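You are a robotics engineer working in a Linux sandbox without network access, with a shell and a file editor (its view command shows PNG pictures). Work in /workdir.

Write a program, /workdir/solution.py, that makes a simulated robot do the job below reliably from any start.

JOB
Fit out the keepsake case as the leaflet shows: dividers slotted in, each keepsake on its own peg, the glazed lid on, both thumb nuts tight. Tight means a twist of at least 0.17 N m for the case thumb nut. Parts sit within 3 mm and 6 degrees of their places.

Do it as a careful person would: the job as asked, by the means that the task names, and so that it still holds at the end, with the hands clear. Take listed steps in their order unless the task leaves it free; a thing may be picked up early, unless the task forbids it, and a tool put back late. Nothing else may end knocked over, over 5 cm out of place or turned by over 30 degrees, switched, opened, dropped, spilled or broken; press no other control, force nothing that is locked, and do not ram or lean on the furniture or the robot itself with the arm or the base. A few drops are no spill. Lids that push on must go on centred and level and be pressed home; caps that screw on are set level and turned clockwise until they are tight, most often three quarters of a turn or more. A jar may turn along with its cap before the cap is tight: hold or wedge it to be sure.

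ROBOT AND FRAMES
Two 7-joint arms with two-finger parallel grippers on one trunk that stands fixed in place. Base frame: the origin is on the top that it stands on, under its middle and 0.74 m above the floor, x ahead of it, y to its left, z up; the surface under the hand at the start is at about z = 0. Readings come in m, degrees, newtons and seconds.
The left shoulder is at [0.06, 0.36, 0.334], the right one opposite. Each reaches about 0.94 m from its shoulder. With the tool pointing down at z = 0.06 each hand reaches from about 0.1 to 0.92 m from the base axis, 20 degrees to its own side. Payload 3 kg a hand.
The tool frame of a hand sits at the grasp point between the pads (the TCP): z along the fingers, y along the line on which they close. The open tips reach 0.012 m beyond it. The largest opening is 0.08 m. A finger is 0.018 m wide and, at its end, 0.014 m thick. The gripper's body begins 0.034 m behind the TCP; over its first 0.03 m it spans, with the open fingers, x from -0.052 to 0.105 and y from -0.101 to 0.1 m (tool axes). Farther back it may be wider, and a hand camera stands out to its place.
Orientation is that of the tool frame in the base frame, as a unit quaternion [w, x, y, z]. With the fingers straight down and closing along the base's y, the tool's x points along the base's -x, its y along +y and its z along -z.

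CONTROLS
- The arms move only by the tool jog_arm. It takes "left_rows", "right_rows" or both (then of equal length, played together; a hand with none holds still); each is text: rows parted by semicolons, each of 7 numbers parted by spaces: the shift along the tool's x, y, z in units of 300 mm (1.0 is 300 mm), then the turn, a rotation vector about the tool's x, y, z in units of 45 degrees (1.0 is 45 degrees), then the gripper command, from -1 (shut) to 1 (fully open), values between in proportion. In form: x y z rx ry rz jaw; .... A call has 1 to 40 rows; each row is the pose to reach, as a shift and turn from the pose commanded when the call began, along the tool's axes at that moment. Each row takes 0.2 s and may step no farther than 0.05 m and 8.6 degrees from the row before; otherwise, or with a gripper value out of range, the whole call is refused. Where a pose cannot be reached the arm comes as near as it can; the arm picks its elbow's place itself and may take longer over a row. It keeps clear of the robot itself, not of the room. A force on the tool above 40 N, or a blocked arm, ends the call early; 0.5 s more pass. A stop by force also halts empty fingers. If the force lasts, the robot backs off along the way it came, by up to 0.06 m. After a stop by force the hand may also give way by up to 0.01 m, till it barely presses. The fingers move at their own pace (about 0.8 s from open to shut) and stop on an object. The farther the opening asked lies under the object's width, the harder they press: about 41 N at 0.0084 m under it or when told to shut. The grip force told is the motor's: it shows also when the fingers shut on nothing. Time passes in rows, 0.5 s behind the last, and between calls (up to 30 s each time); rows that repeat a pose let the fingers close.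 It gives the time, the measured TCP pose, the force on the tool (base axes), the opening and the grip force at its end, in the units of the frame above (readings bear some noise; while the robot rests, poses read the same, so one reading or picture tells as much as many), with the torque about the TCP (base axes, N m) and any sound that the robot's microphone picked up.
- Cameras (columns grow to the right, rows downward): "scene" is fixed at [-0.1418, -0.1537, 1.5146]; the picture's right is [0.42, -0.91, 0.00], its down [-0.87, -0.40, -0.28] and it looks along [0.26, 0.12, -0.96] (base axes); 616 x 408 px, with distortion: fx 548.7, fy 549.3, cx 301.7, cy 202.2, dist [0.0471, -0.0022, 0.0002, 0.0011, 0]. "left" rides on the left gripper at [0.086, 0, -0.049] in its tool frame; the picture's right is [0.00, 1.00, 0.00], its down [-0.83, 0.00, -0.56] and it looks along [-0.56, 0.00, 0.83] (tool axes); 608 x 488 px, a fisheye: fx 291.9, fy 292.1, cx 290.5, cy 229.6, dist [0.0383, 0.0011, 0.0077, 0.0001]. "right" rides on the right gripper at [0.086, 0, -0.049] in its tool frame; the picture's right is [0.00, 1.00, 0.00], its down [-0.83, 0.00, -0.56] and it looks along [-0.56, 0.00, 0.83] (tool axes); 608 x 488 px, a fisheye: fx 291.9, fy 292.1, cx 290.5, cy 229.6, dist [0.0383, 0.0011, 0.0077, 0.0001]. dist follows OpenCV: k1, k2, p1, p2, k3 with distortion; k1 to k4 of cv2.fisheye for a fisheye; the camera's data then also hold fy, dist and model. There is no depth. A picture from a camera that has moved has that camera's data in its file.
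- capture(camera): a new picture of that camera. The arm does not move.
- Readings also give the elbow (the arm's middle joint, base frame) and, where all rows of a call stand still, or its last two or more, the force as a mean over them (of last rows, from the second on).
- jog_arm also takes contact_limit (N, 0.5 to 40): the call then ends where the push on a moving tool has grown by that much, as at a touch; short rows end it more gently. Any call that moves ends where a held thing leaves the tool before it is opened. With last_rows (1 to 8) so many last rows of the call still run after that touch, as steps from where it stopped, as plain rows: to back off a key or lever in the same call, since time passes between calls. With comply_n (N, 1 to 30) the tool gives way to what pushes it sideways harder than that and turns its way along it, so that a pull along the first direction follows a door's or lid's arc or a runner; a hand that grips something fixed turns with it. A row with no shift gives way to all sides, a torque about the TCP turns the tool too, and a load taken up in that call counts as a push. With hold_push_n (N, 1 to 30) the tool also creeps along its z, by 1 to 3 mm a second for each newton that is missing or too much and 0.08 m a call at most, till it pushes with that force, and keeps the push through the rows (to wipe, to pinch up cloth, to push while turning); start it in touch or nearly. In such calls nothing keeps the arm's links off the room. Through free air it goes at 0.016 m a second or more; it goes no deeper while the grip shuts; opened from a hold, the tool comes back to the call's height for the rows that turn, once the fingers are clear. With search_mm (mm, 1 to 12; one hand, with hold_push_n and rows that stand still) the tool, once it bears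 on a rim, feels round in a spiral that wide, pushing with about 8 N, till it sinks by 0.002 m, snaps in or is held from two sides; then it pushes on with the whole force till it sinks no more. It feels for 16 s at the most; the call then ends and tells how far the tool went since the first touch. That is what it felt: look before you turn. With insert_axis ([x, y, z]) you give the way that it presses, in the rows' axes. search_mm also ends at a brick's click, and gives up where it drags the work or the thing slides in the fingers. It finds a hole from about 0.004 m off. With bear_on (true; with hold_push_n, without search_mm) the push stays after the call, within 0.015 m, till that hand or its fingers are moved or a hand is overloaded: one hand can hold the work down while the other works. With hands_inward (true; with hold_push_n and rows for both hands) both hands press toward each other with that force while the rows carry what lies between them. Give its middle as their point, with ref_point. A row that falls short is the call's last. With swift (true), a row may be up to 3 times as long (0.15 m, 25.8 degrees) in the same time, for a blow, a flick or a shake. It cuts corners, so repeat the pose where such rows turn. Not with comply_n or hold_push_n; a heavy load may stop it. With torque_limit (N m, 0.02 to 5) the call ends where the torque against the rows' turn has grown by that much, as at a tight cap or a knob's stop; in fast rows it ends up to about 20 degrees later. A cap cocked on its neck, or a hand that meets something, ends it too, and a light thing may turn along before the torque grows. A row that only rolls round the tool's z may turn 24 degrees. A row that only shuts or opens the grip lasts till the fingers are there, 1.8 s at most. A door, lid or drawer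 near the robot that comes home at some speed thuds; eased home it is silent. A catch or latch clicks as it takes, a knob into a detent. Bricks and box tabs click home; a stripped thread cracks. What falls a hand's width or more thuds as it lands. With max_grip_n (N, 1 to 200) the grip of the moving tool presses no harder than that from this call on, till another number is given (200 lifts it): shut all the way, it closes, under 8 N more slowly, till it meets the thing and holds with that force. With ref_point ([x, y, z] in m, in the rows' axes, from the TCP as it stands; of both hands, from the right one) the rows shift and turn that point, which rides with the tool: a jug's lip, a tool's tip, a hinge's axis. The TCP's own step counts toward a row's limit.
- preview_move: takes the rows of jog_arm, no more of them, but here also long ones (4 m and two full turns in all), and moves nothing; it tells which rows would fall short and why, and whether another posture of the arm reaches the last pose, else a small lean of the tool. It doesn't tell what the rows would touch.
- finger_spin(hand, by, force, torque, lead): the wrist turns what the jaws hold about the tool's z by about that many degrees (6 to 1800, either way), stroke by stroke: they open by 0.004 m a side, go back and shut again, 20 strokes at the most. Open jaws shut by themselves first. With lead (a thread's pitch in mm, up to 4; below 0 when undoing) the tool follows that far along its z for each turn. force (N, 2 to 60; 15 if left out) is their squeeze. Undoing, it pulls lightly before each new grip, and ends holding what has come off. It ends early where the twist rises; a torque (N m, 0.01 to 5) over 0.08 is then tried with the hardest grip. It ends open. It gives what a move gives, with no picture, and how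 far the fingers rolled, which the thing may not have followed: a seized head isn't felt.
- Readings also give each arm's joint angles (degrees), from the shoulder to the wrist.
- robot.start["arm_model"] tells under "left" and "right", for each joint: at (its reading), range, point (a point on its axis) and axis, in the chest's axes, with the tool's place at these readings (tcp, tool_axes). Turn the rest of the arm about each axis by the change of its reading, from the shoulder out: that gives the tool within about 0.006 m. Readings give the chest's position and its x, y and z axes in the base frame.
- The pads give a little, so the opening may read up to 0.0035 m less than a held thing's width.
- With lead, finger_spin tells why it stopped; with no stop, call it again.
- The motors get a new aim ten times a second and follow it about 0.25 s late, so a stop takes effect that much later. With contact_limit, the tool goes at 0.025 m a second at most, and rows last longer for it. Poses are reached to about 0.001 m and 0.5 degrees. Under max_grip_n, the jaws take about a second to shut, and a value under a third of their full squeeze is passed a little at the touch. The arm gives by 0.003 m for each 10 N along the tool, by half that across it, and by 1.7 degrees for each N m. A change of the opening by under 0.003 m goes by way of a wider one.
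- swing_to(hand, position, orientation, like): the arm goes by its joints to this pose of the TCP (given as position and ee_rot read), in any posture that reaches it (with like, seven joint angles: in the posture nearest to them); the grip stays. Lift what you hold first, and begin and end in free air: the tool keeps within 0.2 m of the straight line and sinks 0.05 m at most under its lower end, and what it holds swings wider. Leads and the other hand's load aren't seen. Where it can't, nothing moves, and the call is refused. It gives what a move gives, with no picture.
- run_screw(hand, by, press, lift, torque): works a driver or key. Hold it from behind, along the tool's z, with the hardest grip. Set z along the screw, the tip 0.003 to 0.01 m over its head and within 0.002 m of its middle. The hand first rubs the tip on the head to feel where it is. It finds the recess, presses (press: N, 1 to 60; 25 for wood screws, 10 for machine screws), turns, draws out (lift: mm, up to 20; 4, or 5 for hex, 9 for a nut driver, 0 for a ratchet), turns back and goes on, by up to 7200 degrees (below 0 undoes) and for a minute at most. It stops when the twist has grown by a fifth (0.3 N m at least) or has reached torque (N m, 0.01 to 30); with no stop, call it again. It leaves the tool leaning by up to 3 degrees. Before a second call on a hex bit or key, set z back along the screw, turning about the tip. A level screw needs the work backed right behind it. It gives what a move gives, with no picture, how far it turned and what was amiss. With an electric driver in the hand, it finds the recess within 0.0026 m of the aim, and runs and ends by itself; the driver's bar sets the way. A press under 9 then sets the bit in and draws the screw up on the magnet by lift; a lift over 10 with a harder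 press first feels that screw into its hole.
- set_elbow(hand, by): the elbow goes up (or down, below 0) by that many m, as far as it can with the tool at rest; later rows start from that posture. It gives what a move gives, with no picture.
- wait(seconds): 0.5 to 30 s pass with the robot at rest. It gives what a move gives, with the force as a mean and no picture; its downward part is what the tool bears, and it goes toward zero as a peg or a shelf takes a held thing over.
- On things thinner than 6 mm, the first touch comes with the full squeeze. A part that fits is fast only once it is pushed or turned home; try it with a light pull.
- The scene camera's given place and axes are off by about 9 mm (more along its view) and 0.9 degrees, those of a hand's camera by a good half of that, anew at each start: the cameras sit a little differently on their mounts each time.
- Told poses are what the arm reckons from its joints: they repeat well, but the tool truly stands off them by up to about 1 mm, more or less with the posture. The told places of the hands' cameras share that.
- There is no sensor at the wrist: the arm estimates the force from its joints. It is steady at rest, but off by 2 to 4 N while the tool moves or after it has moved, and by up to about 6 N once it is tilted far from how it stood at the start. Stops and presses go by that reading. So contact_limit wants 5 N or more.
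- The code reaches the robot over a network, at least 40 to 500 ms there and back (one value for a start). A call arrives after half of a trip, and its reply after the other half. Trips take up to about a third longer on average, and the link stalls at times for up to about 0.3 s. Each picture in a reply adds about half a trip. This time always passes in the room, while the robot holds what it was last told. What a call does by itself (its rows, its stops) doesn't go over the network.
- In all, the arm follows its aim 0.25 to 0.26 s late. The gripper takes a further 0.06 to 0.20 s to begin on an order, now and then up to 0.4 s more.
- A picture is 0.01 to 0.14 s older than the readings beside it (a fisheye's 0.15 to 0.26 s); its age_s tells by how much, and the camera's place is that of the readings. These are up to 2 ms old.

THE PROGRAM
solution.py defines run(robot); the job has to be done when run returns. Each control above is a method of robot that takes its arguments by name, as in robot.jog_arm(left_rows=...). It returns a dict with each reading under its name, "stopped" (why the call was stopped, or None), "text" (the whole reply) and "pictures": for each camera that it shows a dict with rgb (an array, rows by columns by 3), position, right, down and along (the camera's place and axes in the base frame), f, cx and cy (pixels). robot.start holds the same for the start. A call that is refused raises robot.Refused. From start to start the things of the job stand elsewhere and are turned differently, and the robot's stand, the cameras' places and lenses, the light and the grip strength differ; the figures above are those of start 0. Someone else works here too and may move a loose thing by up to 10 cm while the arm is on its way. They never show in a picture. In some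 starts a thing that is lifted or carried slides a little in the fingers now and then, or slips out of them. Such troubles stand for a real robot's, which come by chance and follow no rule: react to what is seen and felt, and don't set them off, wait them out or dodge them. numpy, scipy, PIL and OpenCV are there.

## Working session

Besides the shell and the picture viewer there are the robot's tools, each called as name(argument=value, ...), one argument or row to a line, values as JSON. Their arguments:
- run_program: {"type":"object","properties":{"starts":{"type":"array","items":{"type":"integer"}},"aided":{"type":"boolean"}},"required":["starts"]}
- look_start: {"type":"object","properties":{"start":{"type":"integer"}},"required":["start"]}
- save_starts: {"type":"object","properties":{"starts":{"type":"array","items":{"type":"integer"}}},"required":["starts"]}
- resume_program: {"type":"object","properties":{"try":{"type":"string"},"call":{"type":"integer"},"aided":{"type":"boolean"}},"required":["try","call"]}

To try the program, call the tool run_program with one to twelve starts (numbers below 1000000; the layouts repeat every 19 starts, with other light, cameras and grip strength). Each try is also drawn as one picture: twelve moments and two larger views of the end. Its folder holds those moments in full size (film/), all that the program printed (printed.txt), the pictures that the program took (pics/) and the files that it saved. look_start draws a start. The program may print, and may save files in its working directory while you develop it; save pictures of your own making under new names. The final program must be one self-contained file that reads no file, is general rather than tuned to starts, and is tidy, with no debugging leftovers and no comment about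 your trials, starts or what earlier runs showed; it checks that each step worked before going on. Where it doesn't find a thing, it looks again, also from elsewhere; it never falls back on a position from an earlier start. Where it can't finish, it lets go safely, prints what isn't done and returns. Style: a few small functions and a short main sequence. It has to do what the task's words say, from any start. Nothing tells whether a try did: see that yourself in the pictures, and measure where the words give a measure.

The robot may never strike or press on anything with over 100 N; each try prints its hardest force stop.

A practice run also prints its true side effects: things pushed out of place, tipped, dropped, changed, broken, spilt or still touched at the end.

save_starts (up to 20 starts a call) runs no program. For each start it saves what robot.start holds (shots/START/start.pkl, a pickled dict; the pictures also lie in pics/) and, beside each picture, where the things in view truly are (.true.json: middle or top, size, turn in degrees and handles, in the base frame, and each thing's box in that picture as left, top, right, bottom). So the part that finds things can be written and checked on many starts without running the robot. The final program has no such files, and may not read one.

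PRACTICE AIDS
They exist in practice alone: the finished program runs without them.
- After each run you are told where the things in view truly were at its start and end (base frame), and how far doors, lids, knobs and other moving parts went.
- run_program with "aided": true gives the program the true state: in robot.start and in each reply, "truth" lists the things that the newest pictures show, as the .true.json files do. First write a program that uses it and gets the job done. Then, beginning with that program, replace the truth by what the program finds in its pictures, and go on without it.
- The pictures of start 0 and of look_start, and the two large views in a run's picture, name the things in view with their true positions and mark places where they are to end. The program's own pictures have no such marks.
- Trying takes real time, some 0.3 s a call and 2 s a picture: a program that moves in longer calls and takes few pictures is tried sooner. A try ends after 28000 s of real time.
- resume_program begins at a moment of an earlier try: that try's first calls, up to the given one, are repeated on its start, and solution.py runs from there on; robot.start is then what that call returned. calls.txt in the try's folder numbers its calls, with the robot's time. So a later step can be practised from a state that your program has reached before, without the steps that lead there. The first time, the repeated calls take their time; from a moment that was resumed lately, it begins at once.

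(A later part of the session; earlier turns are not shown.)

```bash
cd /workdir/dev; ls -la; wc -l p*.py hook.py; cat mk.sh; cat p1_geom.py
```

```text
total 284
drwxr-xr-x 3 agent agent  4096 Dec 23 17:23 .
drwxr-xr-x 7 agent agent  4096 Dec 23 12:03 ..
drwxr-xr-x 3 agent agent  4096 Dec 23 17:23 bak
-rw-r--r-- 1 agent agent  2573 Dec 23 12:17 base.py
-rw-r--r-- 1 agent agent   997 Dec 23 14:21 c1.py
-rw-r--r-- 1 agent agent   664 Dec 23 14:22 c2.py
-rw-r--r-- 1 agent agent  1820 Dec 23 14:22 c3.py
-rw-r--r-- 1 agent agent   713 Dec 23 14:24 c4.py
-rw-r--r-- 1 agent agent   708 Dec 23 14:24 c5.py
-rw-r--r-- 1 agent agent   320 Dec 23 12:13 cal0.npy
-rw-r--r-- 1 agent agent  3073 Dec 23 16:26 devlib.py
-rw-r--r-- 1 agent agent  1261 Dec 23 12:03 e1.py
-rw-r--r-- 1 agent agent  1989 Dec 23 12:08 e2.py
-rw-r--r-- 1 agent agent  1686 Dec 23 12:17 e3.py
-rw-r--r-- 1 agent agent   852 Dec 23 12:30 e4.py
-rw-r--r-- 1 agent agent  2038 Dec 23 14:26 f1.py
-rw-r--r-- 1 agent agent  1376 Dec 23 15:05 f2.py
-rw-r--r-- 1 agent agent  1252 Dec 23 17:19 g1.py
-rw-r--r-- 1 agent agent  6271 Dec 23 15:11 hook.py
-rw-r--r-- 1 agent agent  1675 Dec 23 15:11 hook_old.py
-rw-r--r-- 1 agent agent  2535 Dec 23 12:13 m1.py
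-rw-r--r-- 1 agent agent  1412 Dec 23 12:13 m2.py
-rw-r--r-- 1 agent agent   799 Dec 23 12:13 m3.py
-rw-r--r-- 1 agent agent  1207 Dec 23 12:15 m4.py
-rw-r--r-- 1 agent agent   924 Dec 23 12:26 m5.py
-rw-r--r-- 1 agent agent  1418 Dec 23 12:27 m6.py
-rwxr-xr-x 1 agent agent   207 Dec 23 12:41 mk.sh
-rw-r--r-- 1 agent agent  9023 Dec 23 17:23 p1_geom.py
-rw-r--r-- 1 agent agent  7608 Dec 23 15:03 p2_view.py
-rw-r--r-- 1 agent agent 12045 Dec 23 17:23 p3_find.py
-rw-r--r-- 1 agent agent  4840 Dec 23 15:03 p4_arm.py
-rw-r--r-- 1 agent agent  6041 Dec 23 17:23 p5_bench.py
-rw-r--r-- 1 agent agent  6431 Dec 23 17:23 p6_survey.py
-rw-r--r-- 1 agent agent 14534 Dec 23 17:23 p7_steps.py
-rwxr-xr-x 1 agent agent   197 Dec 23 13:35 pr.sh
-rw-r--r-- 1 agent agent  3779 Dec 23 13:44 prof.py
-rw-r--r-- 1 agent agent   216 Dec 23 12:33 show.py
-rw-r--r-- 1 agent agent   827 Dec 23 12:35 t1.py
-rw-r--r-- 1 agent agent  1154 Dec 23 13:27 t2.py
-rw-r--r-- 1 agent agent   852 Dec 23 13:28 t3.py
-rw-r--r-- 1 agent agent   682 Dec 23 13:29 t4.py
-rw-r--r-- 1 agent agent  1160 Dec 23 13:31 t5.py
-rw-r--r-- 1 agent agent   528 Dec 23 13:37 t6.py
-rw-r--r-- 1 agent agent   660 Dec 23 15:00 t7.py
-rw-r--r-- 1 agent agent   505 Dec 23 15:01 t8.py
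-rw-r--r-- 1 agent agent  4007 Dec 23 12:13 vis.py
-rw-r--r-- 1 agent agent  3446 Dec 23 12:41 x1.py
-rw-r--r-- 1 agent agent  1014 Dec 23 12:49 x2.py
-rw-r--r-- 1 agent agent  1727 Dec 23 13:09 x3.py
-rw-r--r-- 1 agent agent  3446 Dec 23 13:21 x4.py
-rw-r--r-- 1 agent agent   509 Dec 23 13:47 x5.py
-rw-r--r-- 1 agent agent  4343 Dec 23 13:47 x5lib.py
-rw-r--r-- 1 agent agent   848 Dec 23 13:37 x6.py
-rw-r--r-- 1 agent agent  1723 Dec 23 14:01 x7.py
-rw-r--r-- 1 agent agent  1034 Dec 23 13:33 xbase.py
-rw-r--r-- 1 agent agent  1202 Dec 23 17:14 y1.py
  209 p1_geom.py
  150 p2_view.py
  217 p3_find.py
  109 p4_arm.py
  125 p5_bench.py
  131 p6_survey.py
  312 p7_steps.py
   50 prof.py
   94 hook.py
 1397 total
#!/bin/bash
# mk.sh test.py : build solution.py from modules + dev hook + test
cd /workdir/dev; cat p[0-9]_*.py hook.py "$@" > ../solution.py; python -c "import ast;ast.parse(open('../solution.py').read())"
"""Fit out the keepsake case: dividers, keepsakes, lid and thumb nuts, in the leaflet's order.

Lengths are in metres and angles in degrees. A frame is a 4 x 4 matrix; a part's frame sits in the
middle of its underside, with z up. A stance is a tool pose as x, y, z, yaw, pitch, roll, where
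all angles zero means fingers down and the camera on the robot's side.
"""
import itertools
from collections import namedtuple
from functools import cached_property

import cv2
import numpy as np
from scipy.ndimage import gaussian_filter, gaussian_filter1d
from scipy.spatial.transform import Rotation

MM = 0.001
UP = np.array([0.0, 0.0, 1.0])
SPOKES = np.array([[np.cos(angle), np.sin(angle), 0] for angle in np.radians(np.arange(0, 360, 6))])


class Trouble(Exception):
    """A step did not work out."""


# ---------------------------------------------------------------- frames

def frame(x=0.0, y=0.0, z=0.0, yaw=0.0, pitch=0.0, roll=0.0):
    result = np.eye(4)
    result[:3, :3] = Rotation.from_euler("ZYX", [yaw, pitch, roll], degrees=True).as_matrix()
    result[:3, 3] = x, y, z
    return result


def inverse(of):
    return np.linalg.inv(of)


def apply(of, points):
    return np.asarray(points, float) @ of[:3, :3].T + of[:3, 3]


def unit(vectors):
    return vectors / (np.linalg.norm(vectors, axis=-1, keepdims=True) + 1e-12)


def heading(of, axis=0):
    return np.degrees(np.arctan2(of[1, axis], of[0, axis]))


def lean(of):
    return np.degrees(np.arccos(np.clip(of[2, 2], -1, 1)))


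def wrap(angle, period=360):
    return (angle + period / 2) % period - period / 2


def level(of, z):
    return frame(*of[:2, 3], z, heading(of))


def unspun(of):
    """The frame turned about its z until its y lies level."""
    return frame(*of[:3, 3], heading(of, 2), lean(of))


def apart(one, other):
    """The distance between two frames and the angle between their z axes."""
    between = inverse(one) @ other
    return np.array([np.linalg.norm(between[:3, 3]), lean(between)])


FINGERS_DOWN = frame(pitch=180)


def tool_frame(stance):
    return frame(*stance) @ FINGERS_DOWN


def stance_of(tool, near_yaw=0.0):
    yaw, pitch, roll = Rotation.from_matrix((tool @ FINGERS_DOWN)[:3, :3]).as_euler("ZYX", degrees=True)
    return np.array([*tool[:3, 3], near_yaw + wrap(yaw - near_yaw), pitch, roll])


# ---------------------------------------------------------------- shapes (sizes given in mm)

class Block:
    """A box with boxes cut out of it; each is (middle x, middle y, length, width, bottom, top)."""

    def __init__(self, box, *cuts):
        boxes = np.array([box, *cuts], float) * MM
        self.middles = np.c_[boxes[:, :2], boxes[:, 4:].mean(1)]
        self.halves = np.c_[boxes[:, 2:4], boxes[:, 5] - boxes[:, 4]] / 2
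        self.height = boxes[0, 5]
        self.points, self.tangents = self._creases()

    def distance(self, points):
        """Roughly how far points are outside; below zero inside."""
        each = [np.max(np.abs(points - middle) - half, axis=-1) for middle, half in zip(self.middles, self.halves)]
        return np.max([each[0], *(-cut for cut in each[1:])], axis=0)

    def edges(self, eye):
        return self.points, self.tangents

    def skin(self, spacing=0.005):
        """Points on the faces of the uncut box."""
        middle, half = self.middles[0], self.halves[0]
        steps = np.stack(np.meshgrid(*(np.linspace(-1, 1, int(2 * h / spacing) + 2) for h in half)), axis=-1).reshape(-1, 3)
        return middle + half * steps[np.abs(steps).max(1) == 1]

    def _creases(self):
        points, tangents = [], []
        signs = np.array(list(itertools.product((-1, 1), repeat=2)))
        for (middle, half), axis, sign in itertools.product(zip(self.middles, self.halves), range(3), signs):
            along, *across = np.roll(np.eye(3), -axis, axis=0)
            count = int(np.clip(half[axis] / (2.5 * MM), 5, 40))
            line = middle + (np.linspace(-1, 1, 2 * count + 1)[1::2, None] * along + sign @ across) * half
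            solid = (self.distance(line[:, None] + signs @ across * 0.1 * MM) < 0).sum(1)
            points.extend(line[solid % 2 == 1])
            tangents.extend([along] * np.sum(solid % 2))
        return np.array(points), np.array(tangents)


class Turned:
    """A solid of revolution; its profile is a row of (radius, height) from the foot up."""

    def __init__(self, *profile):
        self.radii, self.heights = np.array(profile, float).T * MM
        self.height, self.radius = self.heights[-1], self.radii.max()

    def radius_at(self, height):
        return np.interp(height, self.heights, self.radii)

    def distance(self, points):
        height = points[..., 2]
        aside = np.hypot(points[..., 0], points[..., 1]) - self.radius_at(height)
        return np.max([aside, -height, height - self.height], axis=0)

    def skin(self):
        return np.vstack([radius * SPOKES[::5] + height * UP for radius, height in zip(self.radii, self.heights)])

    def edges(self, eye):
        """Points on the outline as seen from eye, with the outline's direction."""
        points = [radius * SPOKES + height * UP for radius, height in zip(self.radii, self.heights)]
        tangents = [np.cross(UP, SPOKES)] * len(points)
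        for low, high in itertools.pairwise(np.c_[self.radii, self.heights]):
            flare, rise = high - low
            grazing = (low[0] + flare * (eye[2] - low[1]) / rise) / (np.hypot(*eye[:2]) + 1e-9)
            for side in (-1, 1) if abs(grazing) < 1 else ():
                angle = np.arctan2(eye[1], eye[0]) + side * np.arccos(grazing)
                plane = np.array([[np.cos(angle), np.sin(angle), 0], UP])
                share = np.linspace(0, 1, int(np.hypot(flare, rise) / MM) + 2)[1:-1, None]
                points.append((low + share * (high - low)) @ plane)
                tangents.append(np.tile(unit((high - low) @ plane), (len(share), 1)))
        points, tangents = np.vstack(points), np.vstack(tangents)
        behind = ~blocked(self, points, 2 * points - eye, 0.04)
        return points[behind], tangents[behind]


class Assembly:
    """Shapes that belong together, each with its frame."""

    def __init__(self, *members):
        self.members = members

    def distance(self, points):
        return np.min([shape.distance(apply(inverse(pose), points)) for shape, pose in self.members], axis=0)

    def skin(self):
        return np.vstack([apply(pose, shape.skin()) for shape, pose in self.members])

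    def edges(self, eye):
        each = [(pose, *shape.edges(apply(inverse(pose), eye))) for shape, pose in self.members]
        return (np.vstack([apply(pose, points) for pose, points, _ in each]),
                np.vstack([tangents @ pose[:3, :3].T for pose, _, tangents in each]))


def blocked(shape, points, eye, length=0.1):
    """Whether shape stands in the first stretch of the way from each point to eye."""
    way = length * np.linspace(0.1, 1, 48)[:, None] ** 2
    return shape.distance(points[:, None] + unit(eye - points)[:, None] * way).min(1) < -0.1 * MM


MAT_Z = 0.009
FLOOR, RIM, PEG_TOP, STUD_TOP, STUD_X = 0.008, 0.049, 0.0155, 0.073, 0.133
DIVIDER_HEIGHT, LID_HEIGHT, CELL = 0.026, 0.016, 0.062
CASE = Block((0, 0, 288, 148, 0, 49), (0, 0, 244, 120, 8, 100))
LONG_DIVIDER = Block((0, 0, 249, 4, 0, 26), *[(x, 0, 4.8, 5, 12.7, 27) for x in (-62, 0, 62)])
SHORT_DIVIDER = Block((0, 0, 124.8, 4, 0, 26), (0, 0, 4.8, 5, -1, 13.3))
LID = Block((0, 0, 288, 148, 0, 16), (0, 0, 244, 116, -40, 56))
STUDS = Assembly(*[(Turned((3, 49), (3, 73)), frame(x)) for x in (-STUD_X, STUD_X)])
HOLDER = Block((0, 0, 18, 22, 0, 11))
MAT = Block((0, 0, 350, 700, 0, 9))
LEAFLET = Block((100, 0, 200, 420, 0, 323))
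WALL = Block((272, 0, 200, 3000, 0, 900))
ARM_BASE = Assembly((Turned((78, 0), (72, 140), (65, 200), (65, 420)), frame()),
                    (Block((-80, 0, 150, 190, 0, 120)), frame()))
MAST = Assembly((Turned((52, 0), (52, 30), (25, 31), (25, 600)), frame(-0.02)), (Block((-20, 0, 120, 50, 0, 115)), frame()))
SHAPES = {
    "urchin shell": Turned((8.5, 0), (13.5, 3.4), (15, 7), (15, 11.3), (13.3, 16.4), (9.2, 19.7), (3, 22)),
    "pine cone": Turned((7, 0), (11, 4.7), (13.4, 13.6), (12.4, 21.2), (8.1, 30), (3.1, 37)),
    "thread reel": Turned((12.3, 0), (13, 0.7), (13, 3), (11.7, 3.4), (11.7, 28.6), (13, 29), (13, 31.3), (12.3, 32)),
    "table bell": Turned((13.7, 0), (14, 1.2), (11.2, 4.5), (9.8, 17.5), (3, 23.5), (2.8, 29), (4.6, 31.1), (1.8, 36)),
    "bottle cork": Turned((11.9, 0), (10.4, 18.1), (13.4, 20.9), (13.6, 29.3), (7.8, 35)),
    "chess pawn": Turned((12.3, 0), (12.9, 6.5), (7.5, 10.5), (4.8, 22), (9.8, 23.3), (5.4, 24.5), (8.1, 30.5), (7.2, 35.5), (2.5, 38)),
    "toy lighthouse": Turned((12.3, 0), (8.6, 25.5), (10.5, 25.8), (10.5, 27), (6.4, 27.2), (7.1, 31.8), (0.7, 38)),
    "painted egg": Turned((5.9, 0), (10.4, 3.5), (12.4, 8.2), (13.2, 14.8), (12.3, 21.3), (9.7, 27.8), (5.7, 32.6), (1, 35)),
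    "thumb nut": Turned((11.5, 0), (12.3, 0.8), (12.3, 9.2), (11.5, 10)),
}
```

```bash
cd /workdir/dev; cat p2_view.py
```

```text
# ---------------------------------------------------------------- pictures

CAMERA_MOUNT = frame(0.086, 0, -0.049) @ frame(pitch=-34.2) @ frame(yaw=90)


def finger_thickness(z):
    """A finger's thickness at a place along the tool's z."""
    return np.interp(z, [-0.021, -0.005], [0.0236, 0.013])


class View:
    """A picture of a hand's fisheye camera; error is how the camera really sits on its mount."""

    def __init__(self, picture, gap, error):
        self.image = picture["rgb"].astype(np.float32)
        self.focal = np.array([picture["f"], picture["fy"]])
        self.centre = np.array([picture["cx"], picture["cy"]])
        self.lens = [*picture["dist"][::-1], 1.0]
        self.told = frame(*picture["position"])
        self.told[:3, :3] = Rotation.from_matrix(np.c_[picture["right"], picture["down"], picture["along"]]).as_matrix()
        self.tool = self.told @ inverse(CAMERA_MOUNT)
        self.camera = self.told @ error
        self.gap = gap

    def project(self, points):
        local = apply(inverse(self.camera), points)
        aside = np.hypot(local[..., 0], local[..., 1]) + 1e-12
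        angle = np.arctan2(aside, local[..., 2])
        return local[..., :2] * (angle * np.polyval(self.lens, angle ** 2) / aside)[..., None] * self.focal + self.centre

    def sees(self, points):
        """Whether points are in the picture and not behind the hand itself."""
        pixels = self.project(points)
        seen = np.all((pixels > 4) & (pixels < np.array(self.image.shape[1::-1]) - 5), axis=-1)
        seen &= np.linalg.norm((pixels - self.centre) / self.focal, axis=-1) < 1.08
        eye = apply(inverse(self.tool), self.camera[:3, 3])
        way = apply(inverse(self.tool), points) - eye
        for x in (-0.009, -0.003, 0.003, 0.009):
            share = (x - eye[0]) / np.minimum(way[..., 0], -1e-9)
            out, z = np.abs(eye[1] + share * way[..., 1]) - self.gap / 2, eye[2] + share * way[..., 2]
            finger = (out > -MM) & (out < finger_thickness(z) + 3 * MM) & (z < 0.013)
            seen &= ~((share < 1) & (finger | (z < -0.031)))
        return seen


def sample(image, pixels):
    flat = pixels.reshape(-1, pixels.shape[-2], 2).astype(np.float32)
    return cv2.remap(image, flat, None, cv2.INTER_LINEAR).reshape(pixels.shape[:-1] + image.shape[2:])


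# ---------------------------------------------------------------- fitting shapes to edges

Fit = namedtuple("Fit", "pose support count")
SCAN = np.arange(-24, 24.1, 0.25)


def edge_scan(shape, pose, view, in_front=()):
    """The shape's visible edge points, their picture normals, and the edge strength along those."""
    eye = apply(inverse(pose), view.camera[:3, 3])
    points, tangents = shape.edges(eye)
    seen = view.sees(apply(pose, points))
    seen[seen] = ~blocked(shape, points[seen], eye)
    for other, other_pose in in_front:
        into = inverse(other_pose) @ pose
        seen[seen] = ~blocked(other, apply(into, points[seen]), apply(into, eye), 0.15)
    points, tangents = points[seen], tangents[seen]
    if len(points) < 3:
        return np.zeros((0, 3)), np.zeros((0, 2)), np.zeros((0, len(SCAN)))
    pixels = view.project(apply(pose, points))
    along = unit(view.project(apply(pose, points + 0.1 * MM * tangents)) - pixels)
    normals = along[:, ::-1] * [-1, 1]
    line = pixels[:, None] + SCAN[:, None] * normals[:, None]
    colours = np.mean([sample(view.image, line + shift * along[:, None]) for shift in (-1, 0, 1)], axis=0)
    return points, normals, 4 * np.linalg.norm(gaussian_filter1d(colours, 2.5, axis=1, order=1), axis=2)


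def scan_index(offsets):
    return np.clip(np.rint((offsets - SCAN[0]) * 4).astype(int), 2, len(SCAN) - 3)


def best_step(slopes, strength, now, reach):
    """The change of parameters that puts most points on edges, by a search that narrows down."""
    chance, rows, step = np.random.default_rng(0), np.arange(len(slopes)), np.zeros(len(now))
    for spread in np.geomspace(reach / 2, 0.4, 8):
        score = gaussian_filter1d(strength / (strength + 8), 4 * min(spread / 3, 1.2), axis=1)
        scatter = np.linalg.inv(slopes.T @ slopes / (len(rows) * spread ** 2) + np.eye(len(now)))
        tries = np.vstack([step, chance.multivariate_normal(step, scatter, 500)])
        merit = score[rows, scan_index(tries @ slopes.T)].mean(1) - 0.002 * np.sum((now + tries) ** 2, axis=1)
        step = tries[np.argsort(-merit)[:4]].mean(0)
    return step


def nearest_edges(strength, offsets):
    """The edge next to each offset, to a fraction of a pixel, and whether there is one."""
    rows = np.arange(len(offsets))
    peaks = (strength >= np.roll(strength, 1, 1)) & (strength >= np.roll(strength, -1, 1))
    at = scan_index(SCAN[np.argmax(peaks * strength * np.exp(-0.5 * (SCAN - offsets[:, None]) ** 2), axis=1)])
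    before, peak, after = (strength[rows, at + shift] for shift in (-1, 0, 1))
    found = SCAN[at] + 0.125 * np.clip((after - before) / (2 * peak - before - after + 1e-9), -1, 1)
    return found, (peak > 3) & (np.abs(found - offsets) < 2)


def fit_edges(shape, views, pose_in, spread, reaches, in_front=()):
    """Parameters that lay the shape's edges on those in the views; pose_in(view, parameters) places it."""
    spread = np.array(spread, float)
    now, probes = np.zeros(len(spread)), np.eye(len(spread)) * 1e-3
    for reach in reaches:
        slopes, strength = [], []
        for view in views:
            points, normals, scan = edge_scan(shape, pose_in(view, now * spread), view, in_front)
            base, *moved = (view.project(apply(pose_in(view, (now + probe) * spread), points)) for probe in (0, *probes))
            slopes.append(np.sum((np.array(moved) - base) * normals, axis=2).T / 1e-3)
            strength.append(scan)
        slopes, strength = np.vstack(slopes), np.vstack(strength)
        if len(slopes) < 12:
            return now * spread, 0.0, 0
        step = best_step(slopes, strength, now, reach) if reach > 1 else 0 * now
        for _ in range(6):
            found, there = nearest_edges(strength, slopes @ step)
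            weights = there / (1 + ((found - slopes @ step) / 0.5) ** 2)
            step = np.linalg.solve(slopes.T * weights @ slopes + np.eye(len(now)), slopes.T @ (weights * found) - now)
        now += step
    return now * spread, np.mean(there & (np.abs(found - slopes @ step) < 1)), len(slopes)


def fit(shape, guess, views, shift_mm, turn_deg, reaches=(8, 3, 1), in_front=(), about=0.0):
    """Refine a pose that is known to within shift_mm along its axes and turn_deg about them."""
    def pose_in(_, p):
        return guess @ frame(z=about) @ frame(*p[:3], *p[:2:-1]) @ frame(z=-about)

    spread = np.r_[np.broadcast_to(shift_mm, 3) * MM, np.broadcast_to(turn_deg, 3)]
    found, support, count = fit_edges(shape, views, pose_in, spread, reaches, in_front)
    return Fit(pose_in(None, found), support, count)


def fit_mount(views, case):
    """The camera's error on its mount and the case's pose, from uncorrected views of the case."""
    def pose_in(view, p):
        return view.told @ inverse(view.told @ frame(*p[:6])) @ guess @ frame(*p[6:])

    chance = np.random.default_rng(0)
    spread = [6 * MM, 6 * MM, 9 * MM, 0.8, 0.8, 0.8, 6 * MM, 6 * MM, 0.2 * MM, 2]
    for _ in range(16):
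        guess = case @ frame(*chance.normal(size=4) * [7 * MM, 7 * MM, 0, 1])
        found, support, _ = fit_edges(CASE, views, pose_in, spread, (20, 10, 4, 1, 1))
        if support > 0.75:
            return frame(*found[:6]), guess @ frame(*found[6:])
    raise Trouble("the pictures of the case do not agree")
```

```bash
cd /workdir/dev; cat p3_find.py
```

```text
# ---------------------------------------------------------------- finding things by their paint

PAINTS = {
    "mat": [(105, 116, 119)],
    "pale wood": [(180, 157, 125), (128, 113, 92)],
    "cork": [(170, 134, 91), (115, 85, 52)],
    "brass": [(140, 112, 48), (190, 187, 125)],
    "brown": [(66, 48, 37)],
    "black": [(36, 37, 39), (70, 73, 80)],
    "white": [(172, 171, 167)],
    "red": [(130, 43, 42), (168, 100, 96), (172, 140, 135)],
    "blue": [(80, 123, 163)],
    "violet": [(139, 112, 158)],
}
GRID = 0.004
TABLE = np.stack(np.meshgrid(np.arange(-0.04, 0.76, GRID), np.arange(-0.5, 0.74, GRID), indexing="ij"), axis=-1)
Find = namedtuple("Find", "gain share pose")


def tone(rgb):
    """Brightness, redness and blueness, in units of how much they vary on one paint."""
    return np.log(np.float32(rgb) + 10) @ np.float32([[1.1, 20, 0], [1.1, -20, -20], [1.1, 0, 20]])


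def balanced(image):
    """The picture's tones, freed of the light and colour cast that show on the mat and the table."""
    tones = tone(cv2.GaussianBlur(image, (0, 0), 0.8))
    off = tones[::8, ::8, None] - tone([PAINTS["mat"][0], PAINTS["pale wood"][0]])
    cast = 0 * off[:, :, 0]
    for leeway in (2.0, 1.3, 1.0):
        weights = np.exp(-0.6 * np.sum(((off - cast[:, :, None]) / [leeway, 1, 1]) ** 2, axis=-1, keepdims=True))
        sums = [gaussian_filter(each.sum(2), (5, 5, 0)) + 0.2 * each.mean((0, 1, 2)) for each in (weights * off, weights)]
        cast = sums[0] / (sums[1] + 1e-9)
    return tones - cv2.resize(np.float32(cast), tones.shape[1::-1])


class Sight:
    """How much each pixel of a view speaks for each paint rather than for bare ground, from -1 to 1."""

    def __init__(self, view, known, mat=None):
        self.view, tones = view, balanced(view.image)
        odds = np.stack([sum((1 + np.sum((tones - shade) ** 2, axis=-1) / 8) ** -6 for shade in tone(shades))
                         for shades in PAINTS.values()], axis=-1)
        odds /= odds.sum(-1, keepdims=True)
        self.votes = np.float16(odds - odds[..., :2].sum(-1, keepdims=True))
        self.votes[..., :2] += odds[..., :2]
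        self.open = np.ones(tones.shape[:2], np.uint8)
        if mat is not None:
            outline = apply(mat, SPOKES / np.abs(SPOKES).max(1, keepdims=True) * (MAT.halves[0] - 5 * MM) + MAT_Z * UP)
            on_mat = cv2.fillPoly(0 * self.open, [np.int32(view.project(outline))], 1)
            self.votes[..., 1] *= on_mat
        for shape, pose in known:
            self.cover(shape, pose)

    def cover(self, shape, pose):
        """Silence the pixels that a known thing takes up."""
        pixels = self.view.project(apply(pose, shape.skin()))
        pixels = pixels[np.linalg.norm(pixels - self.view.centre, axis=1) < 1.4 * self.view.focal[0]]
        if len(pixels):
            cv2.fillConvexPoly(self.open, cv2.convexHull(np.int32(pixels.round())), 0)

    def vote(self, points, paints):
        """The votes for paints at points, and whether there are any."""
        column, row = np.moveaxis(np.clip(self.view.project(points) + 0.5, 0, np.array(self.open.shape[::-1]) - 1).astype(int), -1, 0)
        return self.votes[row, column, paints] * self.open[row, column], self.open[row, column]


class Kind:
    """A shape with its coats, each (paint, from which height in mm), and the poses in which it may rest."""

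    def __init__(self, name, shape, *coats, role="keepsake", hold=0.0, waist=0.0, handles=(), gap=None, force=20, entry=7.5):
        self.name, self.shape, self.coats, self.role = name, shape, coats, role
        self.hold, self.waist, self.entry = hold * MM, waist * MM, entry * MM
        self.hover = self.entry + (0.042 if role == "keepsake" else 0.009)
        self.handles, self.force = np.array(handles) * MM, force
        self.gap = gap * MM if gap else 2 * shape.radius + 0.014
        self.round = isinstance(shape, Turned)
        self.middle = frame(z=shape.height / 2)

    @cached_property
    def surface(self):
        """Points spread evenly over the surface, their normals and their paints."""
        skin, step = self.shape.skin(), MM if self.round else 2 * MM
        axes = [np.arange(low - 1.7 * step, high + 2 * step, step) for low, high in zip(skin.min(0), skin.max(0))]
        points = np.stack(np.meshgrid(*axes, indexing="ij"), axis=-1)
        distance = self.shape.distance(points)
        slope = np.stack(np.gradient(distance, step), axis=-1)
        depth = distance / (np.linalg.norm(slope, axis=-1) + 1e-9)
        near = np.argwhere(np.abs(depth) < step / 2)
        picked = tuple(near[np.random.default_rng(0).choice(len(near), 300, replace=False)].T)
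        normals = unit(slope[picked])
        points = points[picked] - depth[picked][:, None] * normals
        paints, starts = zip(*self.coats)
        coat = np.searchsorted(starts[1:], points[:, 2] / MM)
        return points, normals, np.array([list(PAINTS).index(paint) for paint in paints])[coat]


def likeness(kind, poses, sights):
    """For poses near each other: the net share of a thing's surface that shows its paint, and its share of what is seen."""
    points, normals, paints = kind.surface
    turns = poses[:, :3, :3].transpose(0, 2, 1)
    points, normals = points @ turns + poses[:, None, :3, 3], normals @ turns
    gain, area, looks = np.zeros(len(poses)), 0, 1
    for sight in sights:
        seen = sight.view.sees(points[0])
        if seen.any():
            facing = np.maximum(0, np.sum(unit(sight.view.camera[:3, 3] - poses[:, None, :3, 3]) * normals[:, seen], axis=-1))
            votes, counted = sight.vote(points[:, seen], paints[seen])
            gain += np.sum(facing * votes, axis=1)
            area += np.sum(facing * counted, axis=1)
            looks += counted[0].sum() / len(seen)
    return gain / (looks * len(paints)), gain / (area + 0.03 * len(paints))


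def settled(kind, poses, ground):
    """Poses let down until they touch the ground."""
    skin = kind.shape.skin() if kind.round else kind.surface[0]
    points = skin @ poses[:, :3, :3].transpose(0, 2, 1) + poses[:, None, :3, 3]
    poses[:, 2, 3] -= np.min(points[..., 2] - ground(points), axis=1)
    return poses


def climb(kind, seeds, sights, ground, turns):
    """The best pose near the seeds, by keeping the best of ever smaller random changes."""
    chance, poses = np.random.default_rng(0), np.array(seeds)
    for spread in np.geomspace(1, 0.15, 8):
        tries = poses[chance.integers(len(poses), size=100)] @ kind.middle
        change = Rotation.from_rotvec(chance.normal(size=(100, 3)) * turns * spread, degrees=True)
        tries[:, :3, :3] = change.as_matrix() @ tries[:, :3, :3]
        tries[:, :2, 3] += chance.normal(size=(100, 2)) * 5 * MM * spread
        poses = settled(kind, np.concatenate([poses, tries @ inverse(kind.middle)]), ground)
        gain, share = likeness(kind, poses, sights)
        best = np.argsort(-gain)[:6]
        found, poses = Find(gain[best[0]], share[best[0]], poses[best[0]]), poses[best]
    return found


def rough_poses(kind, spot, sights, ground):
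    """The ways in which a thing may rest with its middle at about spot; the first is upright."""
    def tipped(yaws, pitch):
        return [frame(*spot[:3, 3], yaw, pitch) @ inverse(kind.middle) for yaw in yaws]

    if not kind.round:
        uneven = np.ptp(ground(apply(spot, kind.shape.skin()))) > 0
        return [climb(kind, [spot @ inverse(kind.middle)], sights, ground, (0.5 * uneven, 0.5 * uneven, 3))]
    found = [climb(kind, tipped([0], 0), sights, ground, 0)]
    if found[0].share > -0.25:
        spot = found[0].pose @ kind.middle
        found.append(climb(kind, tipped(range(0, 360, 20), 92), sights, ground, (3, 3, 12)))
        found.append(climb(kind, tipped([heading(found[1].pose, 2) + 180], 92), sights, ground, (3, 3, 8)))
        found.append(climb(kind, tipped([0], 180), sights, ground, 0))
        if np.ptp(ground(spot[:3, 3] + 0.016 * SPOKES)) > 0:
            found.append(climb(kind, tipped(range(0, 360, 20), 25), sights, ground, (6, 6, 12)))
    return found


def likely_spots(kind, sights):
    """Frames for a thing's middle where the table, seen from above, shows its paints in its outline; best first."""
    height = kind.shape.height / 2 if kind.round else kind.shape.height - 3 * MM
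    points = np.dstack([TABLE, np.full(TABLE.shape[:2], MAT_Z + height)])
    paints = {list(PAINTS).index(paint) for paint, _ in kind.coats if paint != "pale wood" or not kind.round}
    total, looks = 0, 1
    for sight in sights:
        seen = sight.view.sees(points)
        votes, counted = zip(*(sight.vote(points, paint) for paint in paints))
        total, looks = total + seen * np.max(votes, axis=0), looks + seen * counted[0]
    half = int(np.linalg.norm(kind.shape.skin(), axis=1).max() / GRID) + 6
    patch = np.dstack([*np.mgrid[-half:half + 1, -half:half + 1] * GRID, np.full((2 * half + 1,) * 2, height)])
    yaws, fits = [0] if kind.round else range(-180, 0, 3), []
    for yaw in yaws:
        distance = kind.shape.distance(apply(frame(yaw=-yaw), patch))
        inside, around = distance < 3 * MM, (distance > 0.012) & (distance < 0.022)
        fits.append(cv2.filter2D(np.float32(total / looks), -1, inside / inside.sum() - around / around.sum()))
    best = np.max(fits, axis=0)
    for peak in sorted(zip(*np.nonzero(best == cv2.dilate(best, np.ones((9, 9))))), key=lambda peak: -best[peak]):
        yield frame(*TABLE[peak], MAT_Z + kind.shape.height / 2, yaws[np.argmax([each[peak] for each in fits])])


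def sharpen(kind, pose, views, in_front):
    """A resting thing's pose, fitted to its edges."""
    if kind.round:
        shift, turn = ((2.5, 2.5, 0.4), (0.05, 0.05, 0.01)) if lean(pose) < 1 else (1.5, (3, 3, 0.01))
    else:
        shift, turn = (3, 3, 0.4), (0.05, 0.05, 1.5) if lean(pose) < 0.5 else (1, 1, 1.5)
    return fit(kind.shape, pose, views, shift, turn, in_front=in_front, about=kind.shape.height / 2)


def examine(kind, spot, sights, ground, in_front):
    """The pose near spot that paint and edges bear out best, with its merit; no pose if there is none."""
    best, rough = (0, None), rough_poses(kind, spot, sights, ground)
    for each in rough:
        if each.share > 0.15 and each.gain > 0.6 * max(other.gain for other in rough):
            sharp = sharpen(kind, each.pose, [sight.view for sight in sights], in_front)
            merit = each.gain * each.share * sharp.support ** (4 if kind.round else 1) * (1.6 if each is rough[0] else 1)
            if merit > best[0] and sharp.support > 0.45:
                best = merit, sharp.pose
    return best


KINDS = {kind.name: kind for kind in [
    Kind("case", CASE, ("black", 0), ("white", 7.5), ("black", 8.5), role="ground", gap=80),
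    Kind("mat", MAT, ("mat", 0), role="ground", gap=80),
    Kind("long divider", LONG_DIVIDER, ("pale wood", 0), role="divider", hold=26, handles=[(0, 0)], gap=24, force=200, entry=41),
    Kind("short divider", SHORT_DIVIDER, ("pale wood", 0), role="divider", hold=26, handles=[(-17, 0), (17, 0)], gap=24, force=200, entry=41),
    Kind("lid", LID, ("cork", 0), role="lid", hold=17.5, handles=[(0, -66), (0, 66)], gap=36, force=200, entry=24),
    Kind("urchin shell", SHAPES["urchin shell"], ("violet", 0), hold=22, waist=10),
    Kind("pine cone", SHAPES["pine cone"], ("brown", 0), hold=25, waist=20),
    Kind("thread reel", SHAPES["thread reel"], ("pale wood", 0), ("red", 3), hold=33, waist=24),
    Kind("table bell", SHAPES["table bell"], ("brass", 0), hold=33, waist=24),
    Kind("bottle cork", SHAPES["bottle cork"], ("cork", 0), hold=33, waist=24),
    Kind("chess pawn", SHAPES["chess pawn"], ("black", 0), hold=32, waist=25),
    Kind("toy lighthouse", SHAPES["toy lighthouse"], ("white", 0), ("red", 7), ("white", 12), ("black", 27.1), ("red", 31.5), hold=31, waist=23),
    Kind("painted egg", SHAPES["painted egg"], ("blue", 0), hold=26, waist=18),
    Kind("thumb nut", SHAPES["thumb nut"], ("brass", 0), role="nut", hold=15.5, waist=5, force=40, entry=8),
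]}
```

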